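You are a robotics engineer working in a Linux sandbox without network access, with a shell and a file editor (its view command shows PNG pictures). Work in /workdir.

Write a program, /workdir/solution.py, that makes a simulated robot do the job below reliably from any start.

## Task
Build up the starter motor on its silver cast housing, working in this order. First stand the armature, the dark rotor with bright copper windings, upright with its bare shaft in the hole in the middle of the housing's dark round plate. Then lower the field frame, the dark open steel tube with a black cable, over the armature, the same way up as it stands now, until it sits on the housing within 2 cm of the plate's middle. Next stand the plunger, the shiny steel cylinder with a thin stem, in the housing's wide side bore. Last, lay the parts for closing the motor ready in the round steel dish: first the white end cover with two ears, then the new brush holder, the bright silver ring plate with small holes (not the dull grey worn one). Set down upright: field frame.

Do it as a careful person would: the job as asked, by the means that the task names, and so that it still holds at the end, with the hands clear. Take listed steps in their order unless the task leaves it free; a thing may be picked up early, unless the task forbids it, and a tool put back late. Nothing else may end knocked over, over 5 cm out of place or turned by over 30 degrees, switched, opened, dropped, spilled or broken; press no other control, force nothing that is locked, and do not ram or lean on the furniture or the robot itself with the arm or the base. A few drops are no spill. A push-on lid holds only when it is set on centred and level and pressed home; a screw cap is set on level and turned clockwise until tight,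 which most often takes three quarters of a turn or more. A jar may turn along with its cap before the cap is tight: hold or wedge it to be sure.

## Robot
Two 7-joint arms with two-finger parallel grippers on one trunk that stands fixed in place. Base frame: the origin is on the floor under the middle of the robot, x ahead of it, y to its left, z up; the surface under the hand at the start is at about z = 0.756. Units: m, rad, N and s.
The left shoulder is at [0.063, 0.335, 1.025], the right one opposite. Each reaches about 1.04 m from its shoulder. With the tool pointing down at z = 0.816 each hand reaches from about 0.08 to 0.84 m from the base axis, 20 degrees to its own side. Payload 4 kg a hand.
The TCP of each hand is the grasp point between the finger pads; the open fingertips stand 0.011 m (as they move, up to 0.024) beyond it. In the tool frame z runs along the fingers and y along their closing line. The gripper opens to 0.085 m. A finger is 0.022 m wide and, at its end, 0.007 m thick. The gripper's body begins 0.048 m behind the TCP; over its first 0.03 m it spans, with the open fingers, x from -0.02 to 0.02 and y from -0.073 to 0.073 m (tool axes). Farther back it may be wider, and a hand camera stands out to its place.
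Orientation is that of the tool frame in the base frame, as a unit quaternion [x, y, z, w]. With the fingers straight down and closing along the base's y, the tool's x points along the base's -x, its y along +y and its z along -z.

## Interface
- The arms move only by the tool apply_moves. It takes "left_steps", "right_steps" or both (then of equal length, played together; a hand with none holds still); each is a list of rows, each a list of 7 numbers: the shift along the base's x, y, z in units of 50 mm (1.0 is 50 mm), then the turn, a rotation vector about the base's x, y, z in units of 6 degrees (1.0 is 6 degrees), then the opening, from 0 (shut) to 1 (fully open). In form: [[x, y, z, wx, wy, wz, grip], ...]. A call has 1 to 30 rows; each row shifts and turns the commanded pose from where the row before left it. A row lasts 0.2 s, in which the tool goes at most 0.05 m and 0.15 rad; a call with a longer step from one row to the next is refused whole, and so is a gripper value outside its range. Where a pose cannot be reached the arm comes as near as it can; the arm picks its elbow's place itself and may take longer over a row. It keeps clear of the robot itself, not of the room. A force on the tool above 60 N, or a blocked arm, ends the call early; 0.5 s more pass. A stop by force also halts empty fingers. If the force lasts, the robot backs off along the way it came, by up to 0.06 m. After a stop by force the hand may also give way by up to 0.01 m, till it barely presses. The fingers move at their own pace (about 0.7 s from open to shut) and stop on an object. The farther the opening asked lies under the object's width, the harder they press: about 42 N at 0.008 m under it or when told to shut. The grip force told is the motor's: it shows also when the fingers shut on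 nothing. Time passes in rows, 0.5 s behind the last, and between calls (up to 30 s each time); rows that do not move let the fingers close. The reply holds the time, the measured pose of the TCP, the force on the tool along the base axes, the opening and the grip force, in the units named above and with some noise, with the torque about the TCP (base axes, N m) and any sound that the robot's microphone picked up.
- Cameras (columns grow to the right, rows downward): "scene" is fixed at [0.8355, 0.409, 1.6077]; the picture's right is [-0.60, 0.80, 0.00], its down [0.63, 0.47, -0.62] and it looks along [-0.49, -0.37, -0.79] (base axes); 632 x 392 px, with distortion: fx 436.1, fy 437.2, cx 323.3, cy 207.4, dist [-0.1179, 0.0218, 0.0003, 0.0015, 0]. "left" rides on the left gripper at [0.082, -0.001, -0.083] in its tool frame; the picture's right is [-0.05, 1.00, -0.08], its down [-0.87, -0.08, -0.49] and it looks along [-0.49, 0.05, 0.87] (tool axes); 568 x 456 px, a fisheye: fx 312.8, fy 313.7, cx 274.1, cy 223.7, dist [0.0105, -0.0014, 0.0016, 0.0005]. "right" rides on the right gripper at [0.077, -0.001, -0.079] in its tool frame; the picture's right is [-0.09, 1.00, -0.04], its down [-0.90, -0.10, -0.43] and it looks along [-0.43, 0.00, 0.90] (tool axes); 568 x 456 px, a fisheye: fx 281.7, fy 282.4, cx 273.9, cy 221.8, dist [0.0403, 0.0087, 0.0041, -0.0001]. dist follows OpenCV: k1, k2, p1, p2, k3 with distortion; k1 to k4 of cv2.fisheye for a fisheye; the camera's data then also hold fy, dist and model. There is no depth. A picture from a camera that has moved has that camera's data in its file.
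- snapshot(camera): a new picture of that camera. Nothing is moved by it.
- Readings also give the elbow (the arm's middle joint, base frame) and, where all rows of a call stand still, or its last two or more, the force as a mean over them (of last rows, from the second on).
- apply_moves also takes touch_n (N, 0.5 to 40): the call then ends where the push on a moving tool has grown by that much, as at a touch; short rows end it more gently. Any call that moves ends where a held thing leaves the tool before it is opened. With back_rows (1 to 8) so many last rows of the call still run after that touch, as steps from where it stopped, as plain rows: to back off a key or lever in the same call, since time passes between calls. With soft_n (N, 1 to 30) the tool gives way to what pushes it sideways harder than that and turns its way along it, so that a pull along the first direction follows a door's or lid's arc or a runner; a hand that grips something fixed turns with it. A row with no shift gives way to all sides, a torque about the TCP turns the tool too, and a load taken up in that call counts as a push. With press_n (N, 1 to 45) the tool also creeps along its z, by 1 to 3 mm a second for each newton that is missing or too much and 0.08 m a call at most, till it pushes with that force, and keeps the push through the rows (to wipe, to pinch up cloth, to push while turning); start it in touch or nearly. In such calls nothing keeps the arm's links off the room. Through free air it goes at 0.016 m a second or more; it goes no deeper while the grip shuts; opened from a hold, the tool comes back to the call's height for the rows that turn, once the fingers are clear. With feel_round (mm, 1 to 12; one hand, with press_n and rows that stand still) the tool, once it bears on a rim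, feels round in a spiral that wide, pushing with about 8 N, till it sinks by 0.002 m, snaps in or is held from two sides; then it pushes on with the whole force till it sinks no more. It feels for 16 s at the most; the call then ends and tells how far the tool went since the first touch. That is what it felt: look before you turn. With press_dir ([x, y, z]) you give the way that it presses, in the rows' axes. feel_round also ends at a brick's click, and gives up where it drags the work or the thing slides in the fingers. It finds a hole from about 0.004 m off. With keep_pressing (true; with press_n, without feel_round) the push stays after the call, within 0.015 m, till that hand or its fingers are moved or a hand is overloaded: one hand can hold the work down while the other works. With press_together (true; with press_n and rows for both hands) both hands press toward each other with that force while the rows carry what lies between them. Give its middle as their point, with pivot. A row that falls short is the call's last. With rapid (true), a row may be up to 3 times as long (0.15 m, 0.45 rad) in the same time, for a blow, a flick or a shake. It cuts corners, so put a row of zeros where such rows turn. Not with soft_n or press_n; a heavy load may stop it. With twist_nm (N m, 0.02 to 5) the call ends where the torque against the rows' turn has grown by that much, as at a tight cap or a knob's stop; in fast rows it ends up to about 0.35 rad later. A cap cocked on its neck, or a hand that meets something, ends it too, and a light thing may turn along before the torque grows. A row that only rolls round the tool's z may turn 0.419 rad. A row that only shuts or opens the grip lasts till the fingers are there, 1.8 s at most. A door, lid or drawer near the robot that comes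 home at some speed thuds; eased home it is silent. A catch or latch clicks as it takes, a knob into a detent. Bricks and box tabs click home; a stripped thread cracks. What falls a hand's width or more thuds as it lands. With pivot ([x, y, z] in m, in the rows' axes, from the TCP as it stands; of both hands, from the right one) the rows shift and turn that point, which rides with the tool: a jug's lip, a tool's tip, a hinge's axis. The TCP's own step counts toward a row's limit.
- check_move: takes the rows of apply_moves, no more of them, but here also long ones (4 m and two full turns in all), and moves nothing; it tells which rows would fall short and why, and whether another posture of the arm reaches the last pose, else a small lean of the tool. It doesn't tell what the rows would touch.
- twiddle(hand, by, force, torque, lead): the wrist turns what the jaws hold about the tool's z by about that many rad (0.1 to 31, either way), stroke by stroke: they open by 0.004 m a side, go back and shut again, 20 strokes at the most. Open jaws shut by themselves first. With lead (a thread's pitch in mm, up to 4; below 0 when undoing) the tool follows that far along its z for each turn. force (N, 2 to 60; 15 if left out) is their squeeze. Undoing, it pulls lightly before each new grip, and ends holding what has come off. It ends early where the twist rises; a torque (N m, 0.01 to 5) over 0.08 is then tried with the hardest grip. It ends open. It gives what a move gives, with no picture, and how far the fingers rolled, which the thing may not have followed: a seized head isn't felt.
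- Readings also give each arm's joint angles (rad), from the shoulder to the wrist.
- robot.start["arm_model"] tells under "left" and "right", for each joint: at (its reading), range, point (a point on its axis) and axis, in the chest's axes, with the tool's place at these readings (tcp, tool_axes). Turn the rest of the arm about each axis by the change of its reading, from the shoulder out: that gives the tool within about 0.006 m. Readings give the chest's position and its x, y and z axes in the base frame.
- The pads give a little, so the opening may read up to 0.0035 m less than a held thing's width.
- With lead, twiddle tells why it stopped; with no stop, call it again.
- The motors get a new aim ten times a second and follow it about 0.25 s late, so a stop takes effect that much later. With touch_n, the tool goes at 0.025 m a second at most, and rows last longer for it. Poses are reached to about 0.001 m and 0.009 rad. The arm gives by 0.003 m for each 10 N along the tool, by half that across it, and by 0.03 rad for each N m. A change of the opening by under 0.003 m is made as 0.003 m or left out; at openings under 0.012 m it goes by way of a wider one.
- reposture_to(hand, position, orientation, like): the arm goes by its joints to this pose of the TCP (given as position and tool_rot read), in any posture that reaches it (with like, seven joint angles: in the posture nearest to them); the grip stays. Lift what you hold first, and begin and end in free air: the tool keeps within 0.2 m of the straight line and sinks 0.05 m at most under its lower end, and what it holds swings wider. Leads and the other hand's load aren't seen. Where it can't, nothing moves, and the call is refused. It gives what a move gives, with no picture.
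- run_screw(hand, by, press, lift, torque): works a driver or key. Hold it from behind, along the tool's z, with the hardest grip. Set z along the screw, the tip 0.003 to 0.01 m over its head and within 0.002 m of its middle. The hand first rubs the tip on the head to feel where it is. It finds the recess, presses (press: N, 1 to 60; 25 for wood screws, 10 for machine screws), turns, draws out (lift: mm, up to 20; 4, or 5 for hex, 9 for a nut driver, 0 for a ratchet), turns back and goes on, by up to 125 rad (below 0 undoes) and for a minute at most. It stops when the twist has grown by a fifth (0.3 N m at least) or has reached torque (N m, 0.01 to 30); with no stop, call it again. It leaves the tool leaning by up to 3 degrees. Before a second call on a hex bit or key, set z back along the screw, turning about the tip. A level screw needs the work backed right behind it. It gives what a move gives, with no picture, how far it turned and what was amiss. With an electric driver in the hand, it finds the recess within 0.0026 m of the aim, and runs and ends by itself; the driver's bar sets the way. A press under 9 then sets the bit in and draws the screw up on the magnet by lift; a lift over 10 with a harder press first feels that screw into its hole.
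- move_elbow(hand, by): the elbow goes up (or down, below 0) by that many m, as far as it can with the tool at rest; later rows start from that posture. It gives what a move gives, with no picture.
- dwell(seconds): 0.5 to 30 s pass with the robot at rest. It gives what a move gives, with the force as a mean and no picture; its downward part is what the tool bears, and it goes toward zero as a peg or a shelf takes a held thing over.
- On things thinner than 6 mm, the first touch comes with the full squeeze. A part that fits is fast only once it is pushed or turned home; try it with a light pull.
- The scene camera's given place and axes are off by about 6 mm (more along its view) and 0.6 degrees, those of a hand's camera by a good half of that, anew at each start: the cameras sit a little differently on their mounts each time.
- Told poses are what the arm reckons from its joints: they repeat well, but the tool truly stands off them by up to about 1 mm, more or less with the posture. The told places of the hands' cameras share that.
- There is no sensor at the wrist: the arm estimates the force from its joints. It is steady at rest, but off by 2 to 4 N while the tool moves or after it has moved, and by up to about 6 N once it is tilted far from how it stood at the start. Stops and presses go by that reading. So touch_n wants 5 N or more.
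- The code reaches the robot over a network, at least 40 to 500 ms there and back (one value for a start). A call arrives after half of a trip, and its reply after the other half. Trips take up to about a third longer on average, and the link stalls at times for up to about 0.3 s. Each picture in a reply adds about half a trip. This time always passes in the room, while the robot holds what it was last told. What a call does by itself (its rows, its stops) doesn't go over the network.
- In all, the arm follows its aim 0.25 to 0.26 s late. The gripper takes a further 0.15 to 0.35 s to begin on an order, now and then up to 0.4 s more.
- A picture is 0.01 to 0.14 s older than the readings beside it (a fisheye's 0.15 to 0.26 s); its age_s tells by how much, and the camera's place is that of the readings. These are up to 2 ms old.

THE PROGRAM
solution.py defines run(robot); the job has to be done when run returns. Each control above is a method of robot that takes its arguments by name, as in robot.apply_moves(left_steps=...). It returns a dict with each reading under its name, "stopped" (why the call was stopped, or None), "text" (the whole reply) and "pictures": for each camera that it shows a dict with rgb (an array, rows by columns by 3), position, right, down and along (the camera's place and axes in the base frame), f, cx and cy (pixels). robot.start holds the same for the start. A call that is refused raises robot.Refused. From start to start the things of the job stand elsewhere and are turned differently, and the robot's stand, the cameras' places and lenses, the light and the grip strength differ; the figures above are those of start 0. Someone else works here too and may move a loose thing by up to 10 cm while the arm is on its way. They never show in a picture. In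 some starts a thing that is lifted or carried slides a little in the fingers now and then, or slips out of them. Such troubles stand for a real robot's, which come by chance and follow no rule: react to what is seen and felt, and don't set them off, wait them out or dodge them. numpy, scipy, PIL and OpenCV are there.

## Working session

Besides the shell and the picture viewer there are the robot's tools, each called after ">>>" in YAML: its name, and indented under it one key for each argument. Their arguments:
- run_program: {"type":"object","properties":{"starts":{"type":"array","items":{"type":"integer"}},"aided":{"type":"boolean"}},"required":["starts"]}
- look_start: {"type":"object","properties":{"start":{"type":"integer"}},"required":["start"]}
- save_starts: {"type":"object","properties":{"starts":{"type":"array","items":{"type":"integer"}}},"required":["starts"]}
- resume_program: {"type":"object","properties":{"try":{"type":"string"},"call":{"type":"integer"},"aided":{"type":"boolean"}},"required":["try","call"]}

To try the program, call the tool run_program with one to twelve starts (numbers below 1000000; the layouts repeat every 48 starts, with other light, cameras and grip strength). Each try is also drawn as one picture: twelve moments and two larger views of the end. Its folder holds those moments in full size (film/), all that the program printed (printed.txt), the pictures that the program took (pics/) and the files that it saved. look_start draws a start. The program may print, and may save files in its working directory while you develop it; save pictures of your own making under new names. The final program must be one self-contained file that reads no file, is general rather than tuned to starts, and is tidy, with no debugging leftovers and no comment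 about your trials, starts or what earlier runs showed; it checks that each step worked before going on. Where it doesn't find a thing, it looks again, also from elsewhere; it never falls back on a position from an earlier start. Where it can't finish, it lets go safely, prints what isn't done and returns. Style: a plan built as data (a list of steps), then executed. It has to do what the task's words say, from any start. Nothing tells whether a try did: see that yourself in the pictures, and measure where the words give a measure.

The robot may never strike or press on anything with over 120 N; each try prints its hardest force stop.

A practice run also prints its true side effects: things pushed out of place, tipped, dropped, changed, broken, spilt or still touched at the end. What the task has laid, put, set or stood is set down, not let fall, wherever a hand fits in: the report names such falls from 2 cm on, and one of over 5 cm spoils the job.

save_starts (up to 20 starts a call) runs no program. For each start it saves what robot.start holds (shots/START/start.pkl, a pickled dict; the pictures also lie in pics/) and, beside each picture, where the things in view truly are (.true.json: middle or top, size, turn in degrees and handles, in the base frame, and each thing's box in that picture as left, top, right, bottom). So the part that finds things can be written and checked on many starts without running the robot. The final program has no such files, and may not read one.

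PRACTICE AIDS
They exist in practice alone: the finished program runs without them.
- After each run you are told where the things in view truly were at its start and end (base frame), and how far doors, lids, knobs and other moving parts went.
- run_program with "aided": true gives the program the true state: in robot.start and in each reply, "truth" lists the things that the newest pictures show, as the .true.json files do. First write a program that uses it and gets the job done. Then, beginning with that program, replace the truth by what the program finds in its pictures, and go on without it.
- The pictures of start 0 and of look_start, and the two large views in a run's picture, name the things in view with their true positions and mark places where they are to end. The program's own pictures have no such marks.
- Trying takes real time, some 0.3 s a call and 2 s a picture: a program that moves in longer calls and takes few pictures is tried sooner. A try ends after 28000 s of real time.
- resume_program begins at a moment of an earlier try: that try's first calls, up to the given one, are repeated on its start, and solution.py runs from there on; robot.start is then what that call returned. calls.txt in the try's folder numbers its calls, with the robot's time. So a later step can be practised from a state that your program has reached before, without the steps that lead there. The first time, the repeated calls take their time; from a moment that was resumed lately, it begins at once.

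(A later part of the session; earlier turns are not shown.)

```bash
cd /workdir/dev; cat p3_arms.py; sed -n 262,282p p4_job.py
```

```text
# ---------------------------------------------------------------- arms

def fingertip_reach(width):
    """How far the fingertips stand beyond the TCP at this opening."""
    return 0.024 - 0.013 * (width / Hand.OPEN) ** 2.5


def gripper_bodies(width):
    """Corners of the gripper's convex pieces in the tool frame, at this opening."""
    half, tip = width / 2, fingertip_reach(width)
    finger = list(product((-0.013, 0.013), (half - 0.002, half + 0.012), (tip - 0.04, tip + 0.002)))
    knuckle = list(product((-0.015, 0.015), (half, half + 0.029), (tip - 0.06, tip - 0.039)))
    link = [(x, y, z) for x in (-0.02, 0.02)
            for y, z in ((half, tip - 0.041), (half + 0.014, tip - 0.04), (0.004, -0.085), (0.076, -0.085))]
    palm = list(product((-0.034, 0.034), (-0.04, 0.04), (-0.09, -0.068)))
    return [np.array(piece) * [1, side, 1] for piece in (finger, knuckle, link, palm) for side in (1, -1)]


def hand_balls(width):
    """Balls (mm, tool frame) that cover the gripper at this opening, its camera and the wrist."""
    half, tip = width / 2 / MM, fingertip_reach(width) / MM
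    finger = [(7, half + 4, tip - 4, 4), (5, half + 6, tip - 20, 7), (7, half + 12, tip - 46, 13)]
    return ([(sx * x, sy * y, z, r) for x, y, z, r in finger for sx in (1, -1) for sy in (1, -1)]
            + [(0, side * (0.6 * half + 28), -62, 21) for side in (1, -1)]
            + [(0, 0, -108, 43), (0, 0, -160, 47), (0, 0, -210, 47), (0, 0, -260, 50),
               (80, 0, -88, 25), (60, 0, -125, 30), (60, 0, -180, 48)])


class Hand:
    """One arm with its gripper, its camera and the part that it holds."""

    OPEN = 0.085
    ROW_TIME = 0.2

    def __init__(self, robot, side, readings):
        self.robot, self.side, self.readings = robot, side, readings
        chest = Pose(np.array(readings["chest position"]), np.array(readings["chest axes"]).T)
        model = readings["arm_model"][side]
        joints = chest([*model["point"][1::2], model["tcp"]])
        self.shoulder, self.links = joints[0], np.linalg.norm(np.diff(joints, axis=0), axis=1)
        self.sign = np.sign(self.shoulder[1])
        self.home = Pose(self.shoulder + [0.33, 0.2 * self.sign, 0.11], attitude(0))
        self.mount = self.pose.inverse() @ View(readings["pictures"][side], side).told
        self.correction = Pose(np.zeros(3))
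        self.opening = self.OPEN
        self.other = None  # the other hand
        self.part = None  # the shape that it holds
        self.grip = None  # how it took that part
        self.source = None  # where that part was before
        self.hold = None  # that part's pose in the tool frame
        self.claims = []  # tool poses that the other hand has to leave room for

    def read(self, name):
        return np.array(self.readings[f"{self.side}_{name}"], float)

    @property
    def pose(self):
        return Pose(self.read("position"), Rotation.from_quat(self.read("tool_rot")).as_matrix())

    @property
    def width(self):
        return max(float(self.read("gripper_width")), 0.0)

    @property
    def holds(self):
        return bool(self.part) and self.width > self.opening + 0.002

    @property
    def load(self):
        """The pose of the part that it holds."""
        return self.pose @ self.hold

    @property
    def at_home(self):
        return length(self.pose.at - self.home.at) < 0.02

    def look(self):
        picture = self.robot.snapshot(camera=self.side)["pictures"][self.side]
        view = View(picture, self.side, self.correction)
        for corners in gripper_bodies(self.width):
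            view.blank(self.pose(corners))
        view.blank_balls(self.other.balls())
        return view

    def aiming(self, target, axes, distance):
        """The tool pose at which the camera has target in the middle of its picture."""
        return Pose(target - axes @ self.mount.along(distance), axes)

    def joints(self, pose):
        """Where the elbow, held high, and the wrist are with the tool at this pose."""
        upper, fore, hand = self.links
        wrist = pose.along(-hand)
        span, way = length(wrist - self.shoulder), unit(wrist - self.shoulder)
        ahead = (span ** 2 + upper ** 2 - fore ** 2) / (2 * span)
        above = np.sqrt(max(upper ** 2 - ahead ** 2, 1e-4))
        return self.shoulder + ahead * way + above * unit(UP - way[2] * way), wrist

    def balls(self, pose=None, width=None):
        """Balls that cover the whole arm: as it stands, or with the tool at this pose and opening."""
        elbow, wrist = self.joints(pose) if pose else (self.read("elbow"), self.pose.along(-self.links[2]))
        arm = [*np.linspace(wrist, elbow, 4), *np.linspace(elbow, self.shoulder, 5)[1:], self.shoulder - 0.1 * UP]
        return np.vstack([(pose or self.pose).balls(hand_balls(width or self.width)), [(*at, 0.062) for at in arm]])

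    def strain(self, pose, weight=0):
        """How near to their limits (1) the stretch, the wrist's bend and twist and the shoulder's torque are."""
        elbow, wrist = self.joints(pose)
        forearm, reach = wrist - elbow, wrist - self.shoulder
        twist = angle_between(np.cross(reach, UP), swing(pose.z, forearm) @ pose.axes[:, 1])
        levers = (np.array([elbow, wrist, pose.at]) - self.shoulder) @ heading(bearing(reach))
        torque = levers @ [19.5, 19.5, 10.8 + weight]
        return np.abs([length(reach) - 0.495, angle_between(forearm, pose.z), twist, torque]) / [0.23, 114, 165, 35.5]

    def coordinates(self, pose):
        """Position, lean and yaw, such that going straight between two keeps the wrist in range."""
        lean = swing(-UP, pose.z)
        outward = bearing(pose.along(-0.15) - self.shoulder)
        yaw = outward + wrap(bearing((lean.T @ pose.axes)[:, 0]) - outward)
        return np.concatenate([pose.at, Rotation.from_matrix(lean).as_rotvec(degrees=True), [yaw]])

    def between(self, start, goal, step, turn_step, eased=False):
        """Poses on the way to goal, at most step (m) and turn_step (degrees) apart."""
        first = self.coordinates(start)
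        way = self.coordinates(goal) - first
        count = max(length(way[:3]) / step, length(way[3:]) / turn_step)
        paces = np.ones(max(int(np.ceil(count)), 1))
        if eased and count > 0.4:
            paces = np.concatenate([[0.5], paces[1:], [0.5]])
        return [Pose(c[:3], Rotation.from_rotvec(c[3:6], degrees=True).as_matrix() @ attitude(c[6]))
                for c in first + np.outer(np.cumsum(paces) / paces.sum(), way)]

    def rows(self, goals, step, turn_step, eased):
        rows, last = [], self.pose
        for goal in goals:
            for here in self.between(last, goal, step, turn_step, eased):
                spin = Rotation.from_matrix(here.axes @ last.axes.T).as_rotvec(degrees=True)
                rows.append([*((here.at - last.at) / 0.05).tolist(), *(spin / 6).tolist(), self.opening / self.OPEN])
                last = here
        return rows

    def still(self, count):
        return [[0.0] * 6 + [self.opening / self.OPEN]] * count

    def play(self, rows, **options):
        """Runs the rows; gives why they were stopped, if they were."""
        for first in range(0, len(rows), 30):
            try:
                reply = self.robot.apply_moves(**{f"{self.side}_steps": rows[first:first + 30]}, **options)
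            except self.robot.Refused as refusal:
                raise Trouble(f"a move was refused: {refusal}") from refusal
            self.readings.update(reply)
            if self.part and not self.holds and np.any(np.array(rows)[:, :6]):
                raise Trouble(f"the {self.part.name} has slipped from the fingers")
            if reply["stopped"]:
                return reply["stopped"]
        return None

    def reaches(self, *goals):
        step = 0.04
        while len(rows := self.rows(goals, step, 300 * step, eased=False)) > 30:
            step *= 1.3
        try:
            reply = self.robot.check_move(**{f"{self.side}_steps": rows})
        except self.robot.Refused:
            return False
        return f"{self.side} hand would fall short" not in reply

    def go(self, *goals, speed=0.2):
        """Moves through free air and makes sure of arriving."""
        for way in (goals, goals[-1:], goals[-1:]):
            rows = self.rows(way, speed * self.ROW_TIME, min(8.0, 3.0 + 25 * speed), eased=True)
            if stopped := self.play(rows + self.still(2)):
                raise Trouble(stopped)
            if self.pose.near(goals[-1], 0.005, 4):
                return
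            if not self.pose.near(goals[-1], 0.025, 45):
                break
        raise Trouble(f"the {self.side} arm fell short of its aim")

    def feel(self, goal, force, speed=0.02):
        """Moves slowly till something pushes back with that force; tells whether something did."""
        return bool(self.play(self.rows([goal], speed * self.ROW_TIME, 1.0, eased=False), touch_n=force))

    def spiral(self, size):
        """Presses down lightly and feels round, up to size (mm) to the sides, till the load sinks."""
        self.play(self.still(3), press_n=8, press_dir=[0, 0, -1], feel_round=size)

    def unwind(self):
        """Brings the arm home in its plain posture, by its joints, if it is not there or they have wandered."""
        outward = np.radians(bearing(self.home.at - self.shoulder))
        plain = np.array([-outward, 0.15, 0, 1.4, 0, 1.6, outward])
        if not self.at_home:
            self.play(self.rows([self.pose.at_height(self.home.at[2])], 0.02, 8, eased=True) + self.still(2))
        if self.pose.at[2] < self.home.at[2] - 0.06:
            raise Trouble(f"the {self.side} arm does not come clear")
        if not self.at_home or np.abs(self.read("joint angles") - plain).max() > 0.6:
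            with suppress(self.robot.Refused):
                self.readings.update(self.robot.reposture_to(
                    hand=self.side, position=self.home.at.tolist(), like=plain.tolist(),
                    orientation=Rotation.from_matrix(self.home.axes).as_quat().tolist()))

    def set_opening(self, width, rows=4):
        self.opening = float(np.clip(width, 0.0, self.OPEN))
        self.play(self.still(rows))

    def close_on(self, shape):
        """Shuts the fingers, the last bit gently, and makes sure that they have the part by the grip meant."""
        self.set_opening((self.grip.width + 6) * MM)
        self.set_opening((self.grip.width - 15) * MM)
        if not self.grip.fits(self.width):
            raise Trouble(f"the fingers did not close on the {shape.name}")


# ---------------------------------------------------------------- the bench and what is on it

WORK_AREA = (0.28, -0.72), (1.0, 0.68)


class Scene:
    """The bench and the things of the job, as they were last seen."""

    CLUTTER_HEIGHT = 0.27

    def __init__(self, hands):
        self.hands = hands
        self.bench = 0.756
        self.places = {}
        self.missed = {}  # where the things that have gone missing were before
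        self.seats = {}  # what the parts that are in place rest in
        self.pail = np.zeros(3)  # x, y and radius
        self.free = np.zeros(2)  # the stretch of y that the job takes up; clutter may stand beyond it

    def others(self, *shapes):
        """All things but these, resting or held, with their poses."""
        loads = {hand.part: hand.load for hand in self.hands if hand.part}
        return [(shape, pose) for shape, pose in {**self.places, **loads}.items() if shape not in shapes]

    def note(self, shape, pose):
        """Notes where the thing is; what rests in it has come along."""
        before = self.missed.pop(shape, self.places.get(shape))
        for part, seat in self.seats.items():
            if seat is shape and part in self.places:
                self.places[part] = self.places[part].shifted(pose.at - before.at)
        self.places[shape] = pose
        self.free = np.array([min(self.free[0], pose.at[1] - 0.14), max(self.free[1], pose.at[1] + 0.14)])

    def forget(self, *shapes):
        self.missed.update({shape: self.places.pop(shape) for shape in shapes if shape in self.places})

    def settle(self, shape, views, resting=(), loose=(), least=SURE):
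        """Notes the part at the best of the poses, on the bench or anyhow, if the views bear it out."""
        others, found = self.others(shape), []
        for start, freedom in [*((pose, on_bench(pose)) for pose in resting), *((pose, LOOSE) for pose in loose)]:
            pose, share = fit(shape, start, views, freedom, others)
            doubt = 0.16 if freedom is LOOSE else 0.0
            if share > least + doubt / 4 and not overlaps(shape, pose, others):
                found.append((pose, share - doubt + (tinge(shape, pose, views, others) if shape.tint else 0)))
        pose, score = max(found, key=lambda item: item[1], default=(None, 0))
        if score > 0:
            self.note(shape, face_lugs(shape, pose, views, others) if shape.lugs and resting else pose)
        return score > 0

    def anchor(self, views, shape):
        """Shifts each view so that it shows this thing just where it is noted."""
        for view in views:
            seen, share = fit(shape, self.places[shape], [view], STANDING, [*self.others(shape), *self.missed.items()])
            if share > SURE:
                view.pose = view.pose.shifted(self.places[shape].at - seen.at)

    def spot(self, shape, chart, loose=()):
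        """Looks for the part all over the chart, and notes it if it is there."""
        poses = chart.standing(shape, self.bench) if shape.marks else []
        poses += chart.lying(shape, self.bench) if shape.flank else []
        if shape is BORE and PLATE in self.places:
            poses = [p for p in poses if abs(length(p.at - self.places[PLATE].at) - BORE_FROM_PLATE) < 0.01]
        propped = chart.propped(shape, self.bench) if loose else []
        return self.settle(shape, chart.views, poses, [*loose, *propped])

    def spot_pushed(self, fallen, chart):
        """Looks anew for the things next to a fallen part that are no longer where they were noted."""
        for shape, pose in self.others(fallen, *self.seats):
            gap = distances(fallen, self.places[fallen], [pose.along(shape.height / 2)])[0] - shape.radius
            if gap < 0.02 and fit(shape, pose, chart.views, on_bench(pose), self.others(shape))[1] < FAINT:
                self.spot(shape, chart)

    def gaps(self, hand, balls, skip=()):
        """How far each ball is from the bench, the parts, the pail, the other arm and where unknown things may stand.

        That is to both sides of the job, and anywhere while a thing is missing.
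        """
        points, (x, y, z), other = balls[:, :3], balls[:, :3].T, hand.other
        arms = [other.balls(pose) + [0, 0, 0, 0.02] for pose in (None, *other.claims)]
        lumps = np.vstack([pose.balls(shape.lumps) for shape, pose in self.places.items()] + arms)
        inside = np.zeros_like(y) if self.missed else np.minimum(y - self.free[0], self.free[1] - y)
        above = z - self.bench - self.CLUTTER_HEIGHT
        unknown = np.max([inside, WORK_AREA[0][0] - x, above, balls[:, 3] + 0.008], 0)
        pail = np.maximum(np.hypot(x - self.pail[0], y - self.pail[1]) - self.pail[2] - 0.008, above)
        gaps = [z - self.bench, (cdist(points, lumps[:, :3]) - lumps[:, 3]).min(1), pail, unknown]
        gaps += [distances(shape, pose, points) for shape, pose in self.places.items() if shape not in skip]
        return np.min(gaps, 0) - balls[:, 3]

    def free_spot(self, hand):
        """The clearest of the places on the bench that both hands reach."""
        spots = np.array(list(product((0.48, 0.42), np.linspace(0.15, -0.15, 7), [self.bench + 0.1], [0])))
        return spots[np.argmax(self.gaps(hand, spots)), :3] - 0.1 * UP

    def cost(self, hand, pose, width, skip=(), weight=0):
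        """How awkward this tool pose is; infinite where it is out of reach or runs into anything but skip."""
        strain = hand.strain(pose, weight)
        if strain.max() > 1:
            return np.inf
        balls = hand.balls(pose, width)
        gaps = self.gaps(hand, balls, skip)
        if gaps.min() < -0.005:
            return np.inf
        effort = np.sum(0.3 * strain ** 2 + 2 * strain ** 8) + 30 * max(strain[3] - 0.94, 0)
        return effort + np.sum(np.maximum(1 - gaps / balls[:, 3], 0) ** 2) + 20 * (gaps.min() < 0)

    def room(self, hand, pose):
        """The least gap round the arm and its load at this pose; below 0 where it is out of reach."""
        if hand.strain(pose).max() > 1.03:
            return -1.0
        balls = [hand.balls(pose, max(hand.opening, hand.width))]
        if hand.part:
            rims = [(*point[:2], z, 10) for radius, *ends in hand.part.solids for z in ends
                    for point in radius * heading(np.arange(0, 360, 45))]
            balls.append((pose @ hand.hold).balls([*rims, *hand.part.lumps]))
        return self.gaps(hand, np.vstack(balls)).min()

    def route(self, hand, goal, least=0.005):
        """The lowest way to goal that keeps the arm and its load well clear of everything."""
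        start, routes = hand.pose, []
        for z in np.arange(min(start.at[2], goal.at[2], self.bench + 0.4), self.bench + 0.52, 0.025):
            ends = [pose.at_height(max(z, pose.at[2])) for pose in (start, goal)]
            routes.append((min(self.room(hand, pose) for pose in hand.between(*ends, 0.02, 8)), [*ends, goal]))
            if routes[-1][0] > 0.02:
                break
        room, route = max(routes, key=lambda item: item[0])
        return route if room > least else None
    def seatings(self, step):
        """The poses that the part may have taken in its seat."""
        goal = step.goal_near(self.scene.places, self.scene.missed.get(step.part, Pose(0 * UP)))
        shifts = [] if step.close_fit else 0.007 * heading(np.arange(0, 360, 60))
        poses = leanings(goal, goal.along(step.part.height / 4), (7, 14))
        return [pose.shifted(shift) for pose in poses for shift in (0, *shifts)]

    # Choosing

    def placings(self, step, hand, hold, opening):
        """The postures in which the hand can bring the part, held so, to its seat; the best first."""
        scene, options = self.scene, []
        later = [scene.places[shape].along(shape.height / 2)[:2] for other in PLAN[PLAN.index(step) + 1:]
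                 for shape in (other.part, other.seat) if shape in scene.places and shape is not step.seat]
        skip = (step.part,) if step.close_fit else (step.part, step.seat)
        for posture in step.postures():
            goal = step.goal(scene.places, posture)
            tool = goal @ hold.inverse()
            cost = scene.cost(hand, tool, opening, skip, 0.75 * step.part.weight)
            if cost < np.inf and hand.strain(tool.shifted((step.stroke + HEADROOM) * MM * UP)).max() < 1:
                cost += 12 * tool.axes[2, 1] ** 2
```

```bash
cd /workdir/dev; cat p1_core.py; cat resume.sh x_resume.py build.sh sum.sh p9_debug.py
```

```text
"""Builds up the starter motor on its housing and lays the closing parts in the dish."""
from contextlib import suppress
from dataclasses import dataclass, field
from itertools import combinations, product

import cv2
import numpy as np
from scipy import ndimage
from scipy.linalg import block_diag
from scipy.optimize import brute
from scipy.signal import correlate
from scipy.sparse import coo_matrix
from scipy.sparse.csgraph import connected_components
from scipy.spatial.distance import cdist
from scipy.spatial.transform import Rotation

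MM = 0.001
UP = np.array([0.0, 0.0, 1.0])


class Trouble(Exception):
    """A step did not go as it should."""


# ---------------------------------------------------------------- geometry

def unit(v):
    v = np.asarray(v, float)
    return v / np.maximum(np.linalg.norm(v, axis=-1, keepdims=True), 1e-12)


def length(v):
    return float(np.linalg.norm(v))


def wrap(degrees):
    return (degrees + 180.0) % 360.0 - 180.0


def bearing(v):
    return float(np.degrees(np.arctan2(v[1], v[0])))


def heading(degrees):
    angle = np.radians(degrees)
    return np.stack([np.cos(angle), np.sin(angle), np.zeros_like(angle)], -1)


def angle_between(a, b):
    return float(np.degrees(np.arctan2(length(np.cross(a, b)), np.dot(a, b))))


def turn(axis, degrees):
    return Rotation.from_rotvec(unit(axis) * degrees, degrees=True).as_matrix()


def swing(a, b):
    """The smallest rotation that takes direction a to direction b."""
    axis = np.cross(a, b)
    if length(axis) < 1e-9:
        axis = np.cross(a, [0.6, 0.8, 0.0])
    return turn(axis, angle_between(a, b))


def attitude(yaw, pitch=0.0):
    """Tool axes: fingers down, camera side towards yaw; a pitch above 0 lowers the camera."""
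    return turn(UP, yaw) @ turn([0, 1, 0], pitch) @ np.diag([1.0, -1.0, -1.0])


@dataclass
class Pose:
    at: np.ndarray
    axes: np.ndarray = field(default_factory=lambda: np.eye(3))

    def __matmul__(self, other):
        return Pose(self.at + self.axes @ other.at, self.axes @ other.axes)

    def __call__(self, points):
        return np.asarray(points) @ self.axes.T + self.at

    @property
    def z(self):
        return self.axes[:, 2]

    def inverse(self):
        return Pose(-self.axes.T @ self.at, self.axes.T)

    def shifted(self, by):
        return Pose(self.at + by, self.axes)

    def at_height(self, z):
        return Pose(np.array([self.at[0], self.at[1], z]), self.axes)

    def along(self, distance):
        return self.at + distance * self.z

    def turned(self, rotation, pivot):
        return Pose(pivot + rotation @ (self.at - pivot), rotation @ self.axes)

    def near(self, other, distance, degrees):
        twist = Rotation.from_matrix(self.axes.T @ other.axes).magnitude()
        return length(self.at - other.at) < distance and np.degrees(twist) < degrees

    def balls(self, balls):
        """Balls (x, y, z, radius), given in mm in this frame, in m in the outer one."""
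        balls = np.reshape(balls, (-1, 4)) * MM
        return np.column_stack([self(balls[:, :3]), balls[:, 3]])


def small_motion(six):
    return Pose(np.array(six[:3], float), Rotation.from_rotvec(six[3:6]).as_matrix())


# ---------------------------------------------------------------- cameras

def sample(image, pixels):
    """An image's values at a grid of pixel positions."""
    return cv2.remap(image, pixels.astype(np.float32), None, cv2.INTER_LINEAR)


class View:
    """One picture, with the pose and the lens of its camera."""

    def __init__(self, picture, side, correction=None):
        self.side = side
        self.rgb = np.ascontiguousarray(picture["rgb"], np.uint8)
        self.tone = np.log(cv2.GaussianBlur(self.rgb.astype(np.float32), (0, 0), 0.7) + 30)
        self.clear = np.zeros(self.rgb.shape[:2], np.float32)
        self.clear[4:-4, 4:-4] = 1
        axes = np.column_stack([picture["right"], picture["down"], picture["along"]])
        self.told = Pose(np.array(picture["position"], float), Rotation.from_matrix(axes).as_matrix())
        self.pose = self.told @ correction if correction else self.told
        self.focal = np.array([picture["f"], picture.get("fy", picture["f"])])
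        self.middle = np.array([picture["cx"], picture["cy"]])
        self.dist = np.array(picture.get("dist", np.zeros(5)), float)
        self.fisheye = picture.get("model") == "fisheye"
        row, column = np.indices(self.clear.shape)
        self.clear[np.hypot(column - self.middle[0], row - self.middle[1]) > self.focal[0]] = 0

    def blank(self, corners):
        """Leave out what a convex body with these corners hides."""
        edges = np.linspace(corners[:, None], corners[None], 6).reshape(-1, 3)
        cv2.fillConvexPoly(self.clear, cv2.convexHull(self.project(edges).round().astype(np.int32)), 0)

    def blank_balls(self, balls):
        """Leave out what these balls (x, y, z, radius) hide."""
        sizes = 1.2 * self.focal[0] * balls[:, 3] / np.linalg.norm(balls[:, :3] - self.pose.at, axis=1)
        for pixel, size in zip(self.project(balls[:, :3]), sizes):
            cv2.circle(self.clear, pixel.round().astype(int).tolist(), int(size) + 3, 0, -1)

    def project(self, points):
        x, y, z = np.moveaxis((points - self.pose.at) @ self.pose.axes, -1, 0)
        k = self.dist
        if self.fisheye:
            r = np.maximum(np.hypot(x, y), 1e-9)
            t = np.minimum(np.arctan2(r, z), 1.6)
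            s = t * t
            gain = t * (1 + s * (k[0] + s * (k[1] + s * (k[2] + s * k[3])))) / r
            u, v = x * gain, y * gain
        else:
            z = np.maximum(z, 0.7 * np.hypot(x, y) + 1e-9)
            x, y = x / z, y / z
            s = x * x + y * y
            gain = 1 + s * (k[0] + s * (k[1] + s * k[4]))
            u = x * gain + 2 * k[2] * x * y + k[3] * (s + 2 * x * x)
            v = y * gain + 2 * k[3] * x * y + k[2] * (s + 2 * y * y)
        return np.stack([u, v], -1) * self.focal + self.middle

    def drift(self, later, point, radius):
        """How far what lies round point has moved across the picture in a later view from the same place."""
        pixel, scale = self.project(point).tolist(), length(point - self.pose.at) / self.focal[0]
        half = int(radius / scale)
        patch = cv2.getRectSubPix(self.rgb, (2 * half, 2 * half), pixel)
        area = cv2.getRectSubPix(later.rgb, (4 * half, 4 * half), pixel)
        corner = cv2.minMaxLoc(cv2.matchTemplate(area, patch, cv2.TM_CCOEFF_NORMED))[3]
        return self.pose.axes[:, :2] @ np.subtract(corner, half) * scale

    def rays(self, pixels):
        """Directions through pixels of a hand's fisheye, in the camera's own axes."""
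        uv = (pixels - self.middle) / self.focal
        bent = np.linalg.norm(uv, axis=-1, keepdims=True)
        k, t = self.dist, bent
        for _ in range(12):
            s = t * t
            t = bent / (1 + s * (k[0] + s * (k[1] + s * (k[2] + s * k[3]))))
        return np.concatenate([unit(uv) * np.sin(t), np.cos(t)], -1)


def feature_tracks(views):
    """Spots seen in three views or more: for each sighting its view, its spot and its ray."""
    sift = cv2.SIFT_create(1500, contrastThreshold=0.012, enable_precise_upscale=True)
    found = [sift.detectAndCompute(cv2.cvtColor(v.rgb, cv2.COLOR_RGB2GRAY), None) for v in views]
    rays = [v.rays(np.array([k.pt for k in keys])) for v, (keys, _) in zip(views, found)]
    first = np.cumsum([0] + [len(r) for r in rays])
    links = []
    for a, b in combinations(range(len(views)), 2):
        matches = cv2.BFMatcher().knnMatch(found[a][1], found[b][1], k=2)
        pairs = [(m.queryIdx, m.trainIdx) for m, n in matches if m.distance < 0.75 * n.distance]
        i, j = np.array(pairs, int).reshape(-1, 2).T
        ray_a, ray_b = rays[a][i] @ views[a].told.axes.T, rays[b][j] @ views[b].told.axes.T
        base = views[b].told.at - views[a].told.at
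        meet = np.abs(np.sum(unit(np.cross(base, ray_a)) * ray_b, 1)) < 0.06
        meet &= (ray_a - ray_b) @ base > 0
        links.append(np.column_stack([first[a] + i[meet], first[b] + j[meet]]))
    links = np.vstack(links)
    graph = coo_matrix((np.ones(len(links)), tuple(links.T)), shape=(first[-1], first[-1]))
    spot = connected_components(graph, directed=False)[1]
    view = np.repeat(np.arange(len(views)), np.diff(first))
    once = np.unique(spot * len(views) + view, return_index=True)[1]
    once = once[np.bincount(spot[once])[spot[once]] >= 3]
    return view[once], np.unique(spot[once], return_inverse=True)[1], np.vstack(rays)[once]


def sums(index, values, count):
    total = np.zeros((count, *values.shape[1:]))
    np.add.at(total, index, values)
    return total


def adjust_bundle(views):
    """How far each camera truly stood off its told pose (six numbers a view), and the spots seen."""
    view, spot, ray = feature_tracks(views)
    if len(spot) < 200:
        raise Trouble("the hands' cameras show too little to be calibrated")
    count, spots, pixel = len(views), spot.max() + 1, 1 / views[0].focal[0]
    same_camera = np.array([[a.side == b.side for a in views] for b in views])
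    mount_error = np.diag(np.square([0.003, 0.003, 0.008, 0.006, 0.006, 0.006]))
    arm_error = np.diag(np.square([0.0004] * 3 + [0.001] * 3))
    prior = np.linalg.inv(np.kron(same_camera, mount_error) + np.kron(np.eye(count), arm_error))
    offsets, weight = np.zeros((count, 6)), np.ones(len(spot))
    for limit in np.array([10, 6, 3, 2, 1, 1, 0.6, 0.6, 0.6, 0.6]) * pixel:
        poses = [v.told @ small_motion(six) for v, six in zip(views, offsets)]
        eye, axes = np.array([p.at for p in poses])[view], np.array([p.axes for p in poses])[view]
        sight = np.einsum("nij,nj->ni", axes, ray)
        across = (np.eye(3) - sight[:, :, None] * sight[:, None, :]) * weight[:, None, None]
        points = np.linalg.solve(sums(spot, across, spots) + 1e-12 * np.eye(3),
                                 sums(spot, across @ eye[:, :, None], spots))[:, :, 0]
        local = np.einsum("nji,nj->ni", axes, points[spot] - eye)
        depth, seen = np.linalg.norm(local, axis=1), unit(local)
        miss = np.linalg.norm(seen - ray, axis=1)
        trust = 1 / (1 + (miss / limit) ** 2)
        weight = (trust / depth) ** 2
        gain = (trust / (0.4 * pixel))[:, None, None]
        by_shift = (np.eye(3) - seen[:, :, None] * seen[:, None, :]) / depth[:, None, None]
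        by_spot = gain * (axes @ by_shift)
        by_view = -gain * np.concatenate([by_shift, np.cross(np.eye(3), seen[:, None, :])], 1)
        residue = gain * (seen - ray)[:, :, None]
        coupling = np.zeros((spots, count, 6, 3))
        coupling[spot, view] = by_view @ by_spot.mT
        coupling = coupling.reshape(spots, -1, 3)
        reduced = coupling @ np.linalg.inv(sums(spot, by_spot @ by_spot.mT, spots) + 1e-3 * np.eye(3))
        stiffness = (block_diag(*sums(view, by_view @ by_view.mT, count)) + prior
                     - np.tensordot(reduced, coupling, ([0, 2], [0, 2])))
        pull = (sums(view, by_view @ residue, count).ravel() + prior @ offsets.ravel()
                - (reduced @ sums(spot, by_spot @ residue, spots)).sum(0).ravel())
        offsets -= np.linalg.solve(stiffness, pull).reshape(count, 6)
    return offsets, points[sums(spot, miss > pixel, spots) == 0]
#!/bin/sh
# resume.sh RUN step laststep
cd /workdir/dev; ./build.sh p9_debug.py x_resume.py; echo "_STATE, _LAST = '/workdir/runs/$1/state$2.pkl', $3" >> ../solution.py; grep "STEP $2" ../runs/$1/log.txt

def _resume(robot):
    S = pickle.load(open(_STATE, 'rb')); n = int(_STATE[-5])
    robot.start['arm_model'] = S['model']
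    robot.start['pictures'] = {s: robot.snapshot(camera=s)['pictures'][s] for s in ('left','right')}
    by = {s.name: s for s in SHAPES}
    def survey(j):
        j.scene.bench, j.scene.free, j.scene.pail = S['bench'], S['free'], S['pail']
        j.scene.places = {by[k]: Pose(*p) for k, p in S['places'].items()}
        for h, c in zip(j.hands, S['corr']): h.correction = Pose(*c)
        _log('bench', j.scene.bench)
    Job.survey = survey
    del PLAN[_LAST + 1:]
    _run0(robot)
_run0, _run = _run, _resume
#!/bin/sh
cd /workdir/dev
cat p1_core.py p2_vision.py p3_arms.py p4_job.py $1 $2 > /workdir/solution.py
python3 -c "exec(open('/workdir/solution.py').read().split('# ---- development')[0])" && wc -l /workdir/solution.py
#!/bin/sh
# sum.sh RUN_startS : key lines
grep -v '^ *[0-9.]* *[lr] ' /workdir/runs/$1/log.txt | awk '/bench/{p=1} p' | grep -v "look${2:-\\|TRUTH}" | sed 's/  */ /g; s/\[ /[/g' | cut -c1-150


# ---- development logging
import pickle, time as _time, traceback
np.set_printoptions(precision=1, suppress=True, linewidth=200)
_LOG = open('log.txt', 'w'); _D = {'views': [], 'job': None}
def _log(*a):
    j = _D['job']; print(f"{j.hands[0].readings['t']:6.1f}" if j else '', *a, file=_LOG, flush=True)
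def _p(p): return f"{p.at*1000} z{p.z*57.3} x{bearing(p.axes[:,0]):.0f}"
_N = {'armature': 'armature', 'field frame': 'field frame', 'plunger': 'solenoid plunger', 'end cover': 'end cover', 'brush holder': 'brush holder', 'dish': 'steel parts dish', 'housing': 'field frame seat', 'side bore': 'drive housing', 'grease tin': 'grease tin'}
def _truth(*shapes):
    T = {t['name']: t for t in _D['job'].hands[0].readings.get('truth', [])}
    for s in shapes:
        if _N[s.name] in T: _log('      TRUTH', *[v for k, v in T[_N[s.name]].items() if k in ('name', 'centre', 'top', 'yaw', 'tilt', 'foot_top_z')])
def _wrap(owner, name, after=None, before=None):
    f = getattr(owner, name, None) if owner else globals().get(name)
    if f is None: return
    def g(*a, **k):
        if before: before(*a, **k)
        t = _time.process_time(); r = f(*a, **k); _D['dt'] = _time.process_time() - t
        if after: after(r, *a, **k)
        return r
    setattr(owner, name, g) if owner else globals().__setitem__(name, g)
_FITS = []
def _shares(shape):
    s = sorted((round(q, 2) for sh, q in _FITS if sh is shape), reverse=True)[:6]; _FITS.clear(); return s
def _look(v, h):
    v.n = len(_D['views']); j = _D['job']
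    _D['views'].append((v, {s.name: (p.at, p.axes) for s, p in j.scene.others()}))
    _log('   look', v.n, h.side)
def _play(r, h, rows, **k):
    snd = [h.readings.pop(x) for x in list(h.readings) if 'sound' in x or 'heard' in x]
    _log('      ', h.side[0], len(rows), 'T' if k else ' ', _p(h.pose), 'F', h.read('wrist_force'), f'w{h.width*1000:.1f} e{length(h.joints(h.pose)[0]-h.read("elbow"))*100:.0f}/{(h.read("elbow")[2]-.756)*100:.0f}', ('foot ' + _p(h.pose @ h.hold)) if h.part else '', ('touch' if 'as was asked' in r else r) if r else '', *snd)
_wrap(Job, '__init__', lambda r, j, robot: _D.update(job=j))
_wrap(None, 'fit', lambda r, sh, *a, **k: _FITS.append((sh, r[1])))
_wrap(None, 'adjust_bundle', lambda r, V: _log('bundle', len(r[1]), r[0][:7].mean(0)*1000, r[0][7:].mean(0)*1000))
_wrap(Hand, 'look', _look)
_wrap(View, 'drift', lambda r, *a: (_log('   drift', r * 1000), _truth(PLUNGER)))
_wrap(Hand, 'play', _play)
_wrap(Hand, 'reaches', lambda r, h, *g: r or _log('   NOREACH', h.side, _p(g[-1]), h.strain(g[-1])*100, _D['why'][:260]))
_wrap(Scene, 'route', lambda r, s, h, g, *a: r or _log('   NOROUTE', h.side, _p(g)))
_wrap(Job, 'survey', lambda r, j: _log('bench', j.scene.bench))
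_wrap(Job, 'search', None, lambda j, sh, *a: _log('SEARCH', sh.name))
_wrap(Job, 'confirm', lambda r, j, sh, *a: (_log('   confirm', sh.name, _shares(sh), (j.scene.places[sh].at - _D['b'].at)*1000), _truth(sh)), lambda j, sh, *a: (_FITS.clear(), _D.update(b=j.scene.places[sh])))
_wrap(Job, 'measure_hold', lambda r, j, h, v: (_log('   hold', _p(_D['b']), '->', _p(h.hold), _shares(h.part)), _truth(h.part)), lambda j, h, v: (_FITS.clear(), _D.update(b=h.hold)))
_wrap(Job, 'sight', lambda r, j, st, h: st.pilot and _log('   pilot', h.load.at*1000 - (h.pose @ _D['h']).at*1000, _shares(SHAFT), 'seat', j.scene.places[PLATE].at*1000))
_wrap(Job, 'measure_hold', lambda r, j, h, v: _D.update(h=h.hold))
_wrap(Hand, 'unwind', lambda r, h: _log('   look unwind', h.side, _D['q'].astype(int), np.degrees(h.read('joint angles')).astype(int)), lambda h: _D.update(q=np.degrees(h.read('joint angles'))))
_wrap(Scene, 'settle', lambda r, s, sh, *a, **k: (_log('settle', sh.name, r and _p(s.places[sh]), _shares(sh), f"{_D['dt']:.1f}s"), _truth(sh)), lambda *a, **k: _FITS.clear())
_wrap(Step, 'error', lambda r, st, pl: r < 6 and _log('ERROR', st.part.name, round(r, 2)))
def _save(j, st):
    n = PLAN.index(st); _log('STEP', n, st.part.name, 'call', _D['calls'])
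    pickle.dump(dict(bench=j.scene.bench, free=j.scene.free, pail=j.scene.pail, places={s.name: (p.at, p.axes) for s, p in j.scene.others()}, corr=[(h.correction.at, h.correction.axes) for h in j.hands], model=j.hands[0].readings['arm_model'], t=j.hands[0].readings['t']), open(f'state{n}.pkl', 'wb'))
_wrap(Job, 'carry_out', None, _save)
_wrap(Job, 'in_seat', lambda r, j, st, lenient: j.let_go and st.part in j.scene.places and st.error(j.scene.places) < 3 and _log('   fall', round(1000 * (j.let_go - j.scene.places[st.part].along(st.part.height / 2)[2]))))
_wrap(Job, 'approach', lambda r, j, st: _log('GRIP', st.part.name, r[0].side, r[1].height, r[1].pitch, r[2], _p(j.scene.places[st.part] @ r[1].tool(r[2], 0)), f"{_D['dt']:.1f}s"))
_wrap(Trouble, '__init__', lambda r, e, *a: _log('TROUBLE', *a, *[h.load.at * 1000 for h in _D['job'].hands if h.part], [round(q, 2) for _, q in _FITS[-1:]]))
_run = run
class _Counted:
    def __init__(s, r): s._r = r; _D['calls'] = 0
    def __getattr__(s, n):
        f = getattr(s._r, n)
        if n in ('start', 'Refused'): return f
        def g(**k): _D['calls'] += 1; r = f(**k); _D['why'] = ' '.join(str(r.get('text')).split()); return r
        return g
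def run(robot):
    try:
        _run(_Counted(robot))
    except Exception:
        _log(traceback.format_exc()); print(traceback.format_exc()[-600:])
    finally:
        _log('END')
        pickle.dump({'bench': _D['job'].scene.bench, 'views': [(v.side, v.pose.at, v.pose.axes, np.packbits(v.clear > .5), pl) for v, pl in _D['views']]}, open('views.pkl', 'wb'))
```

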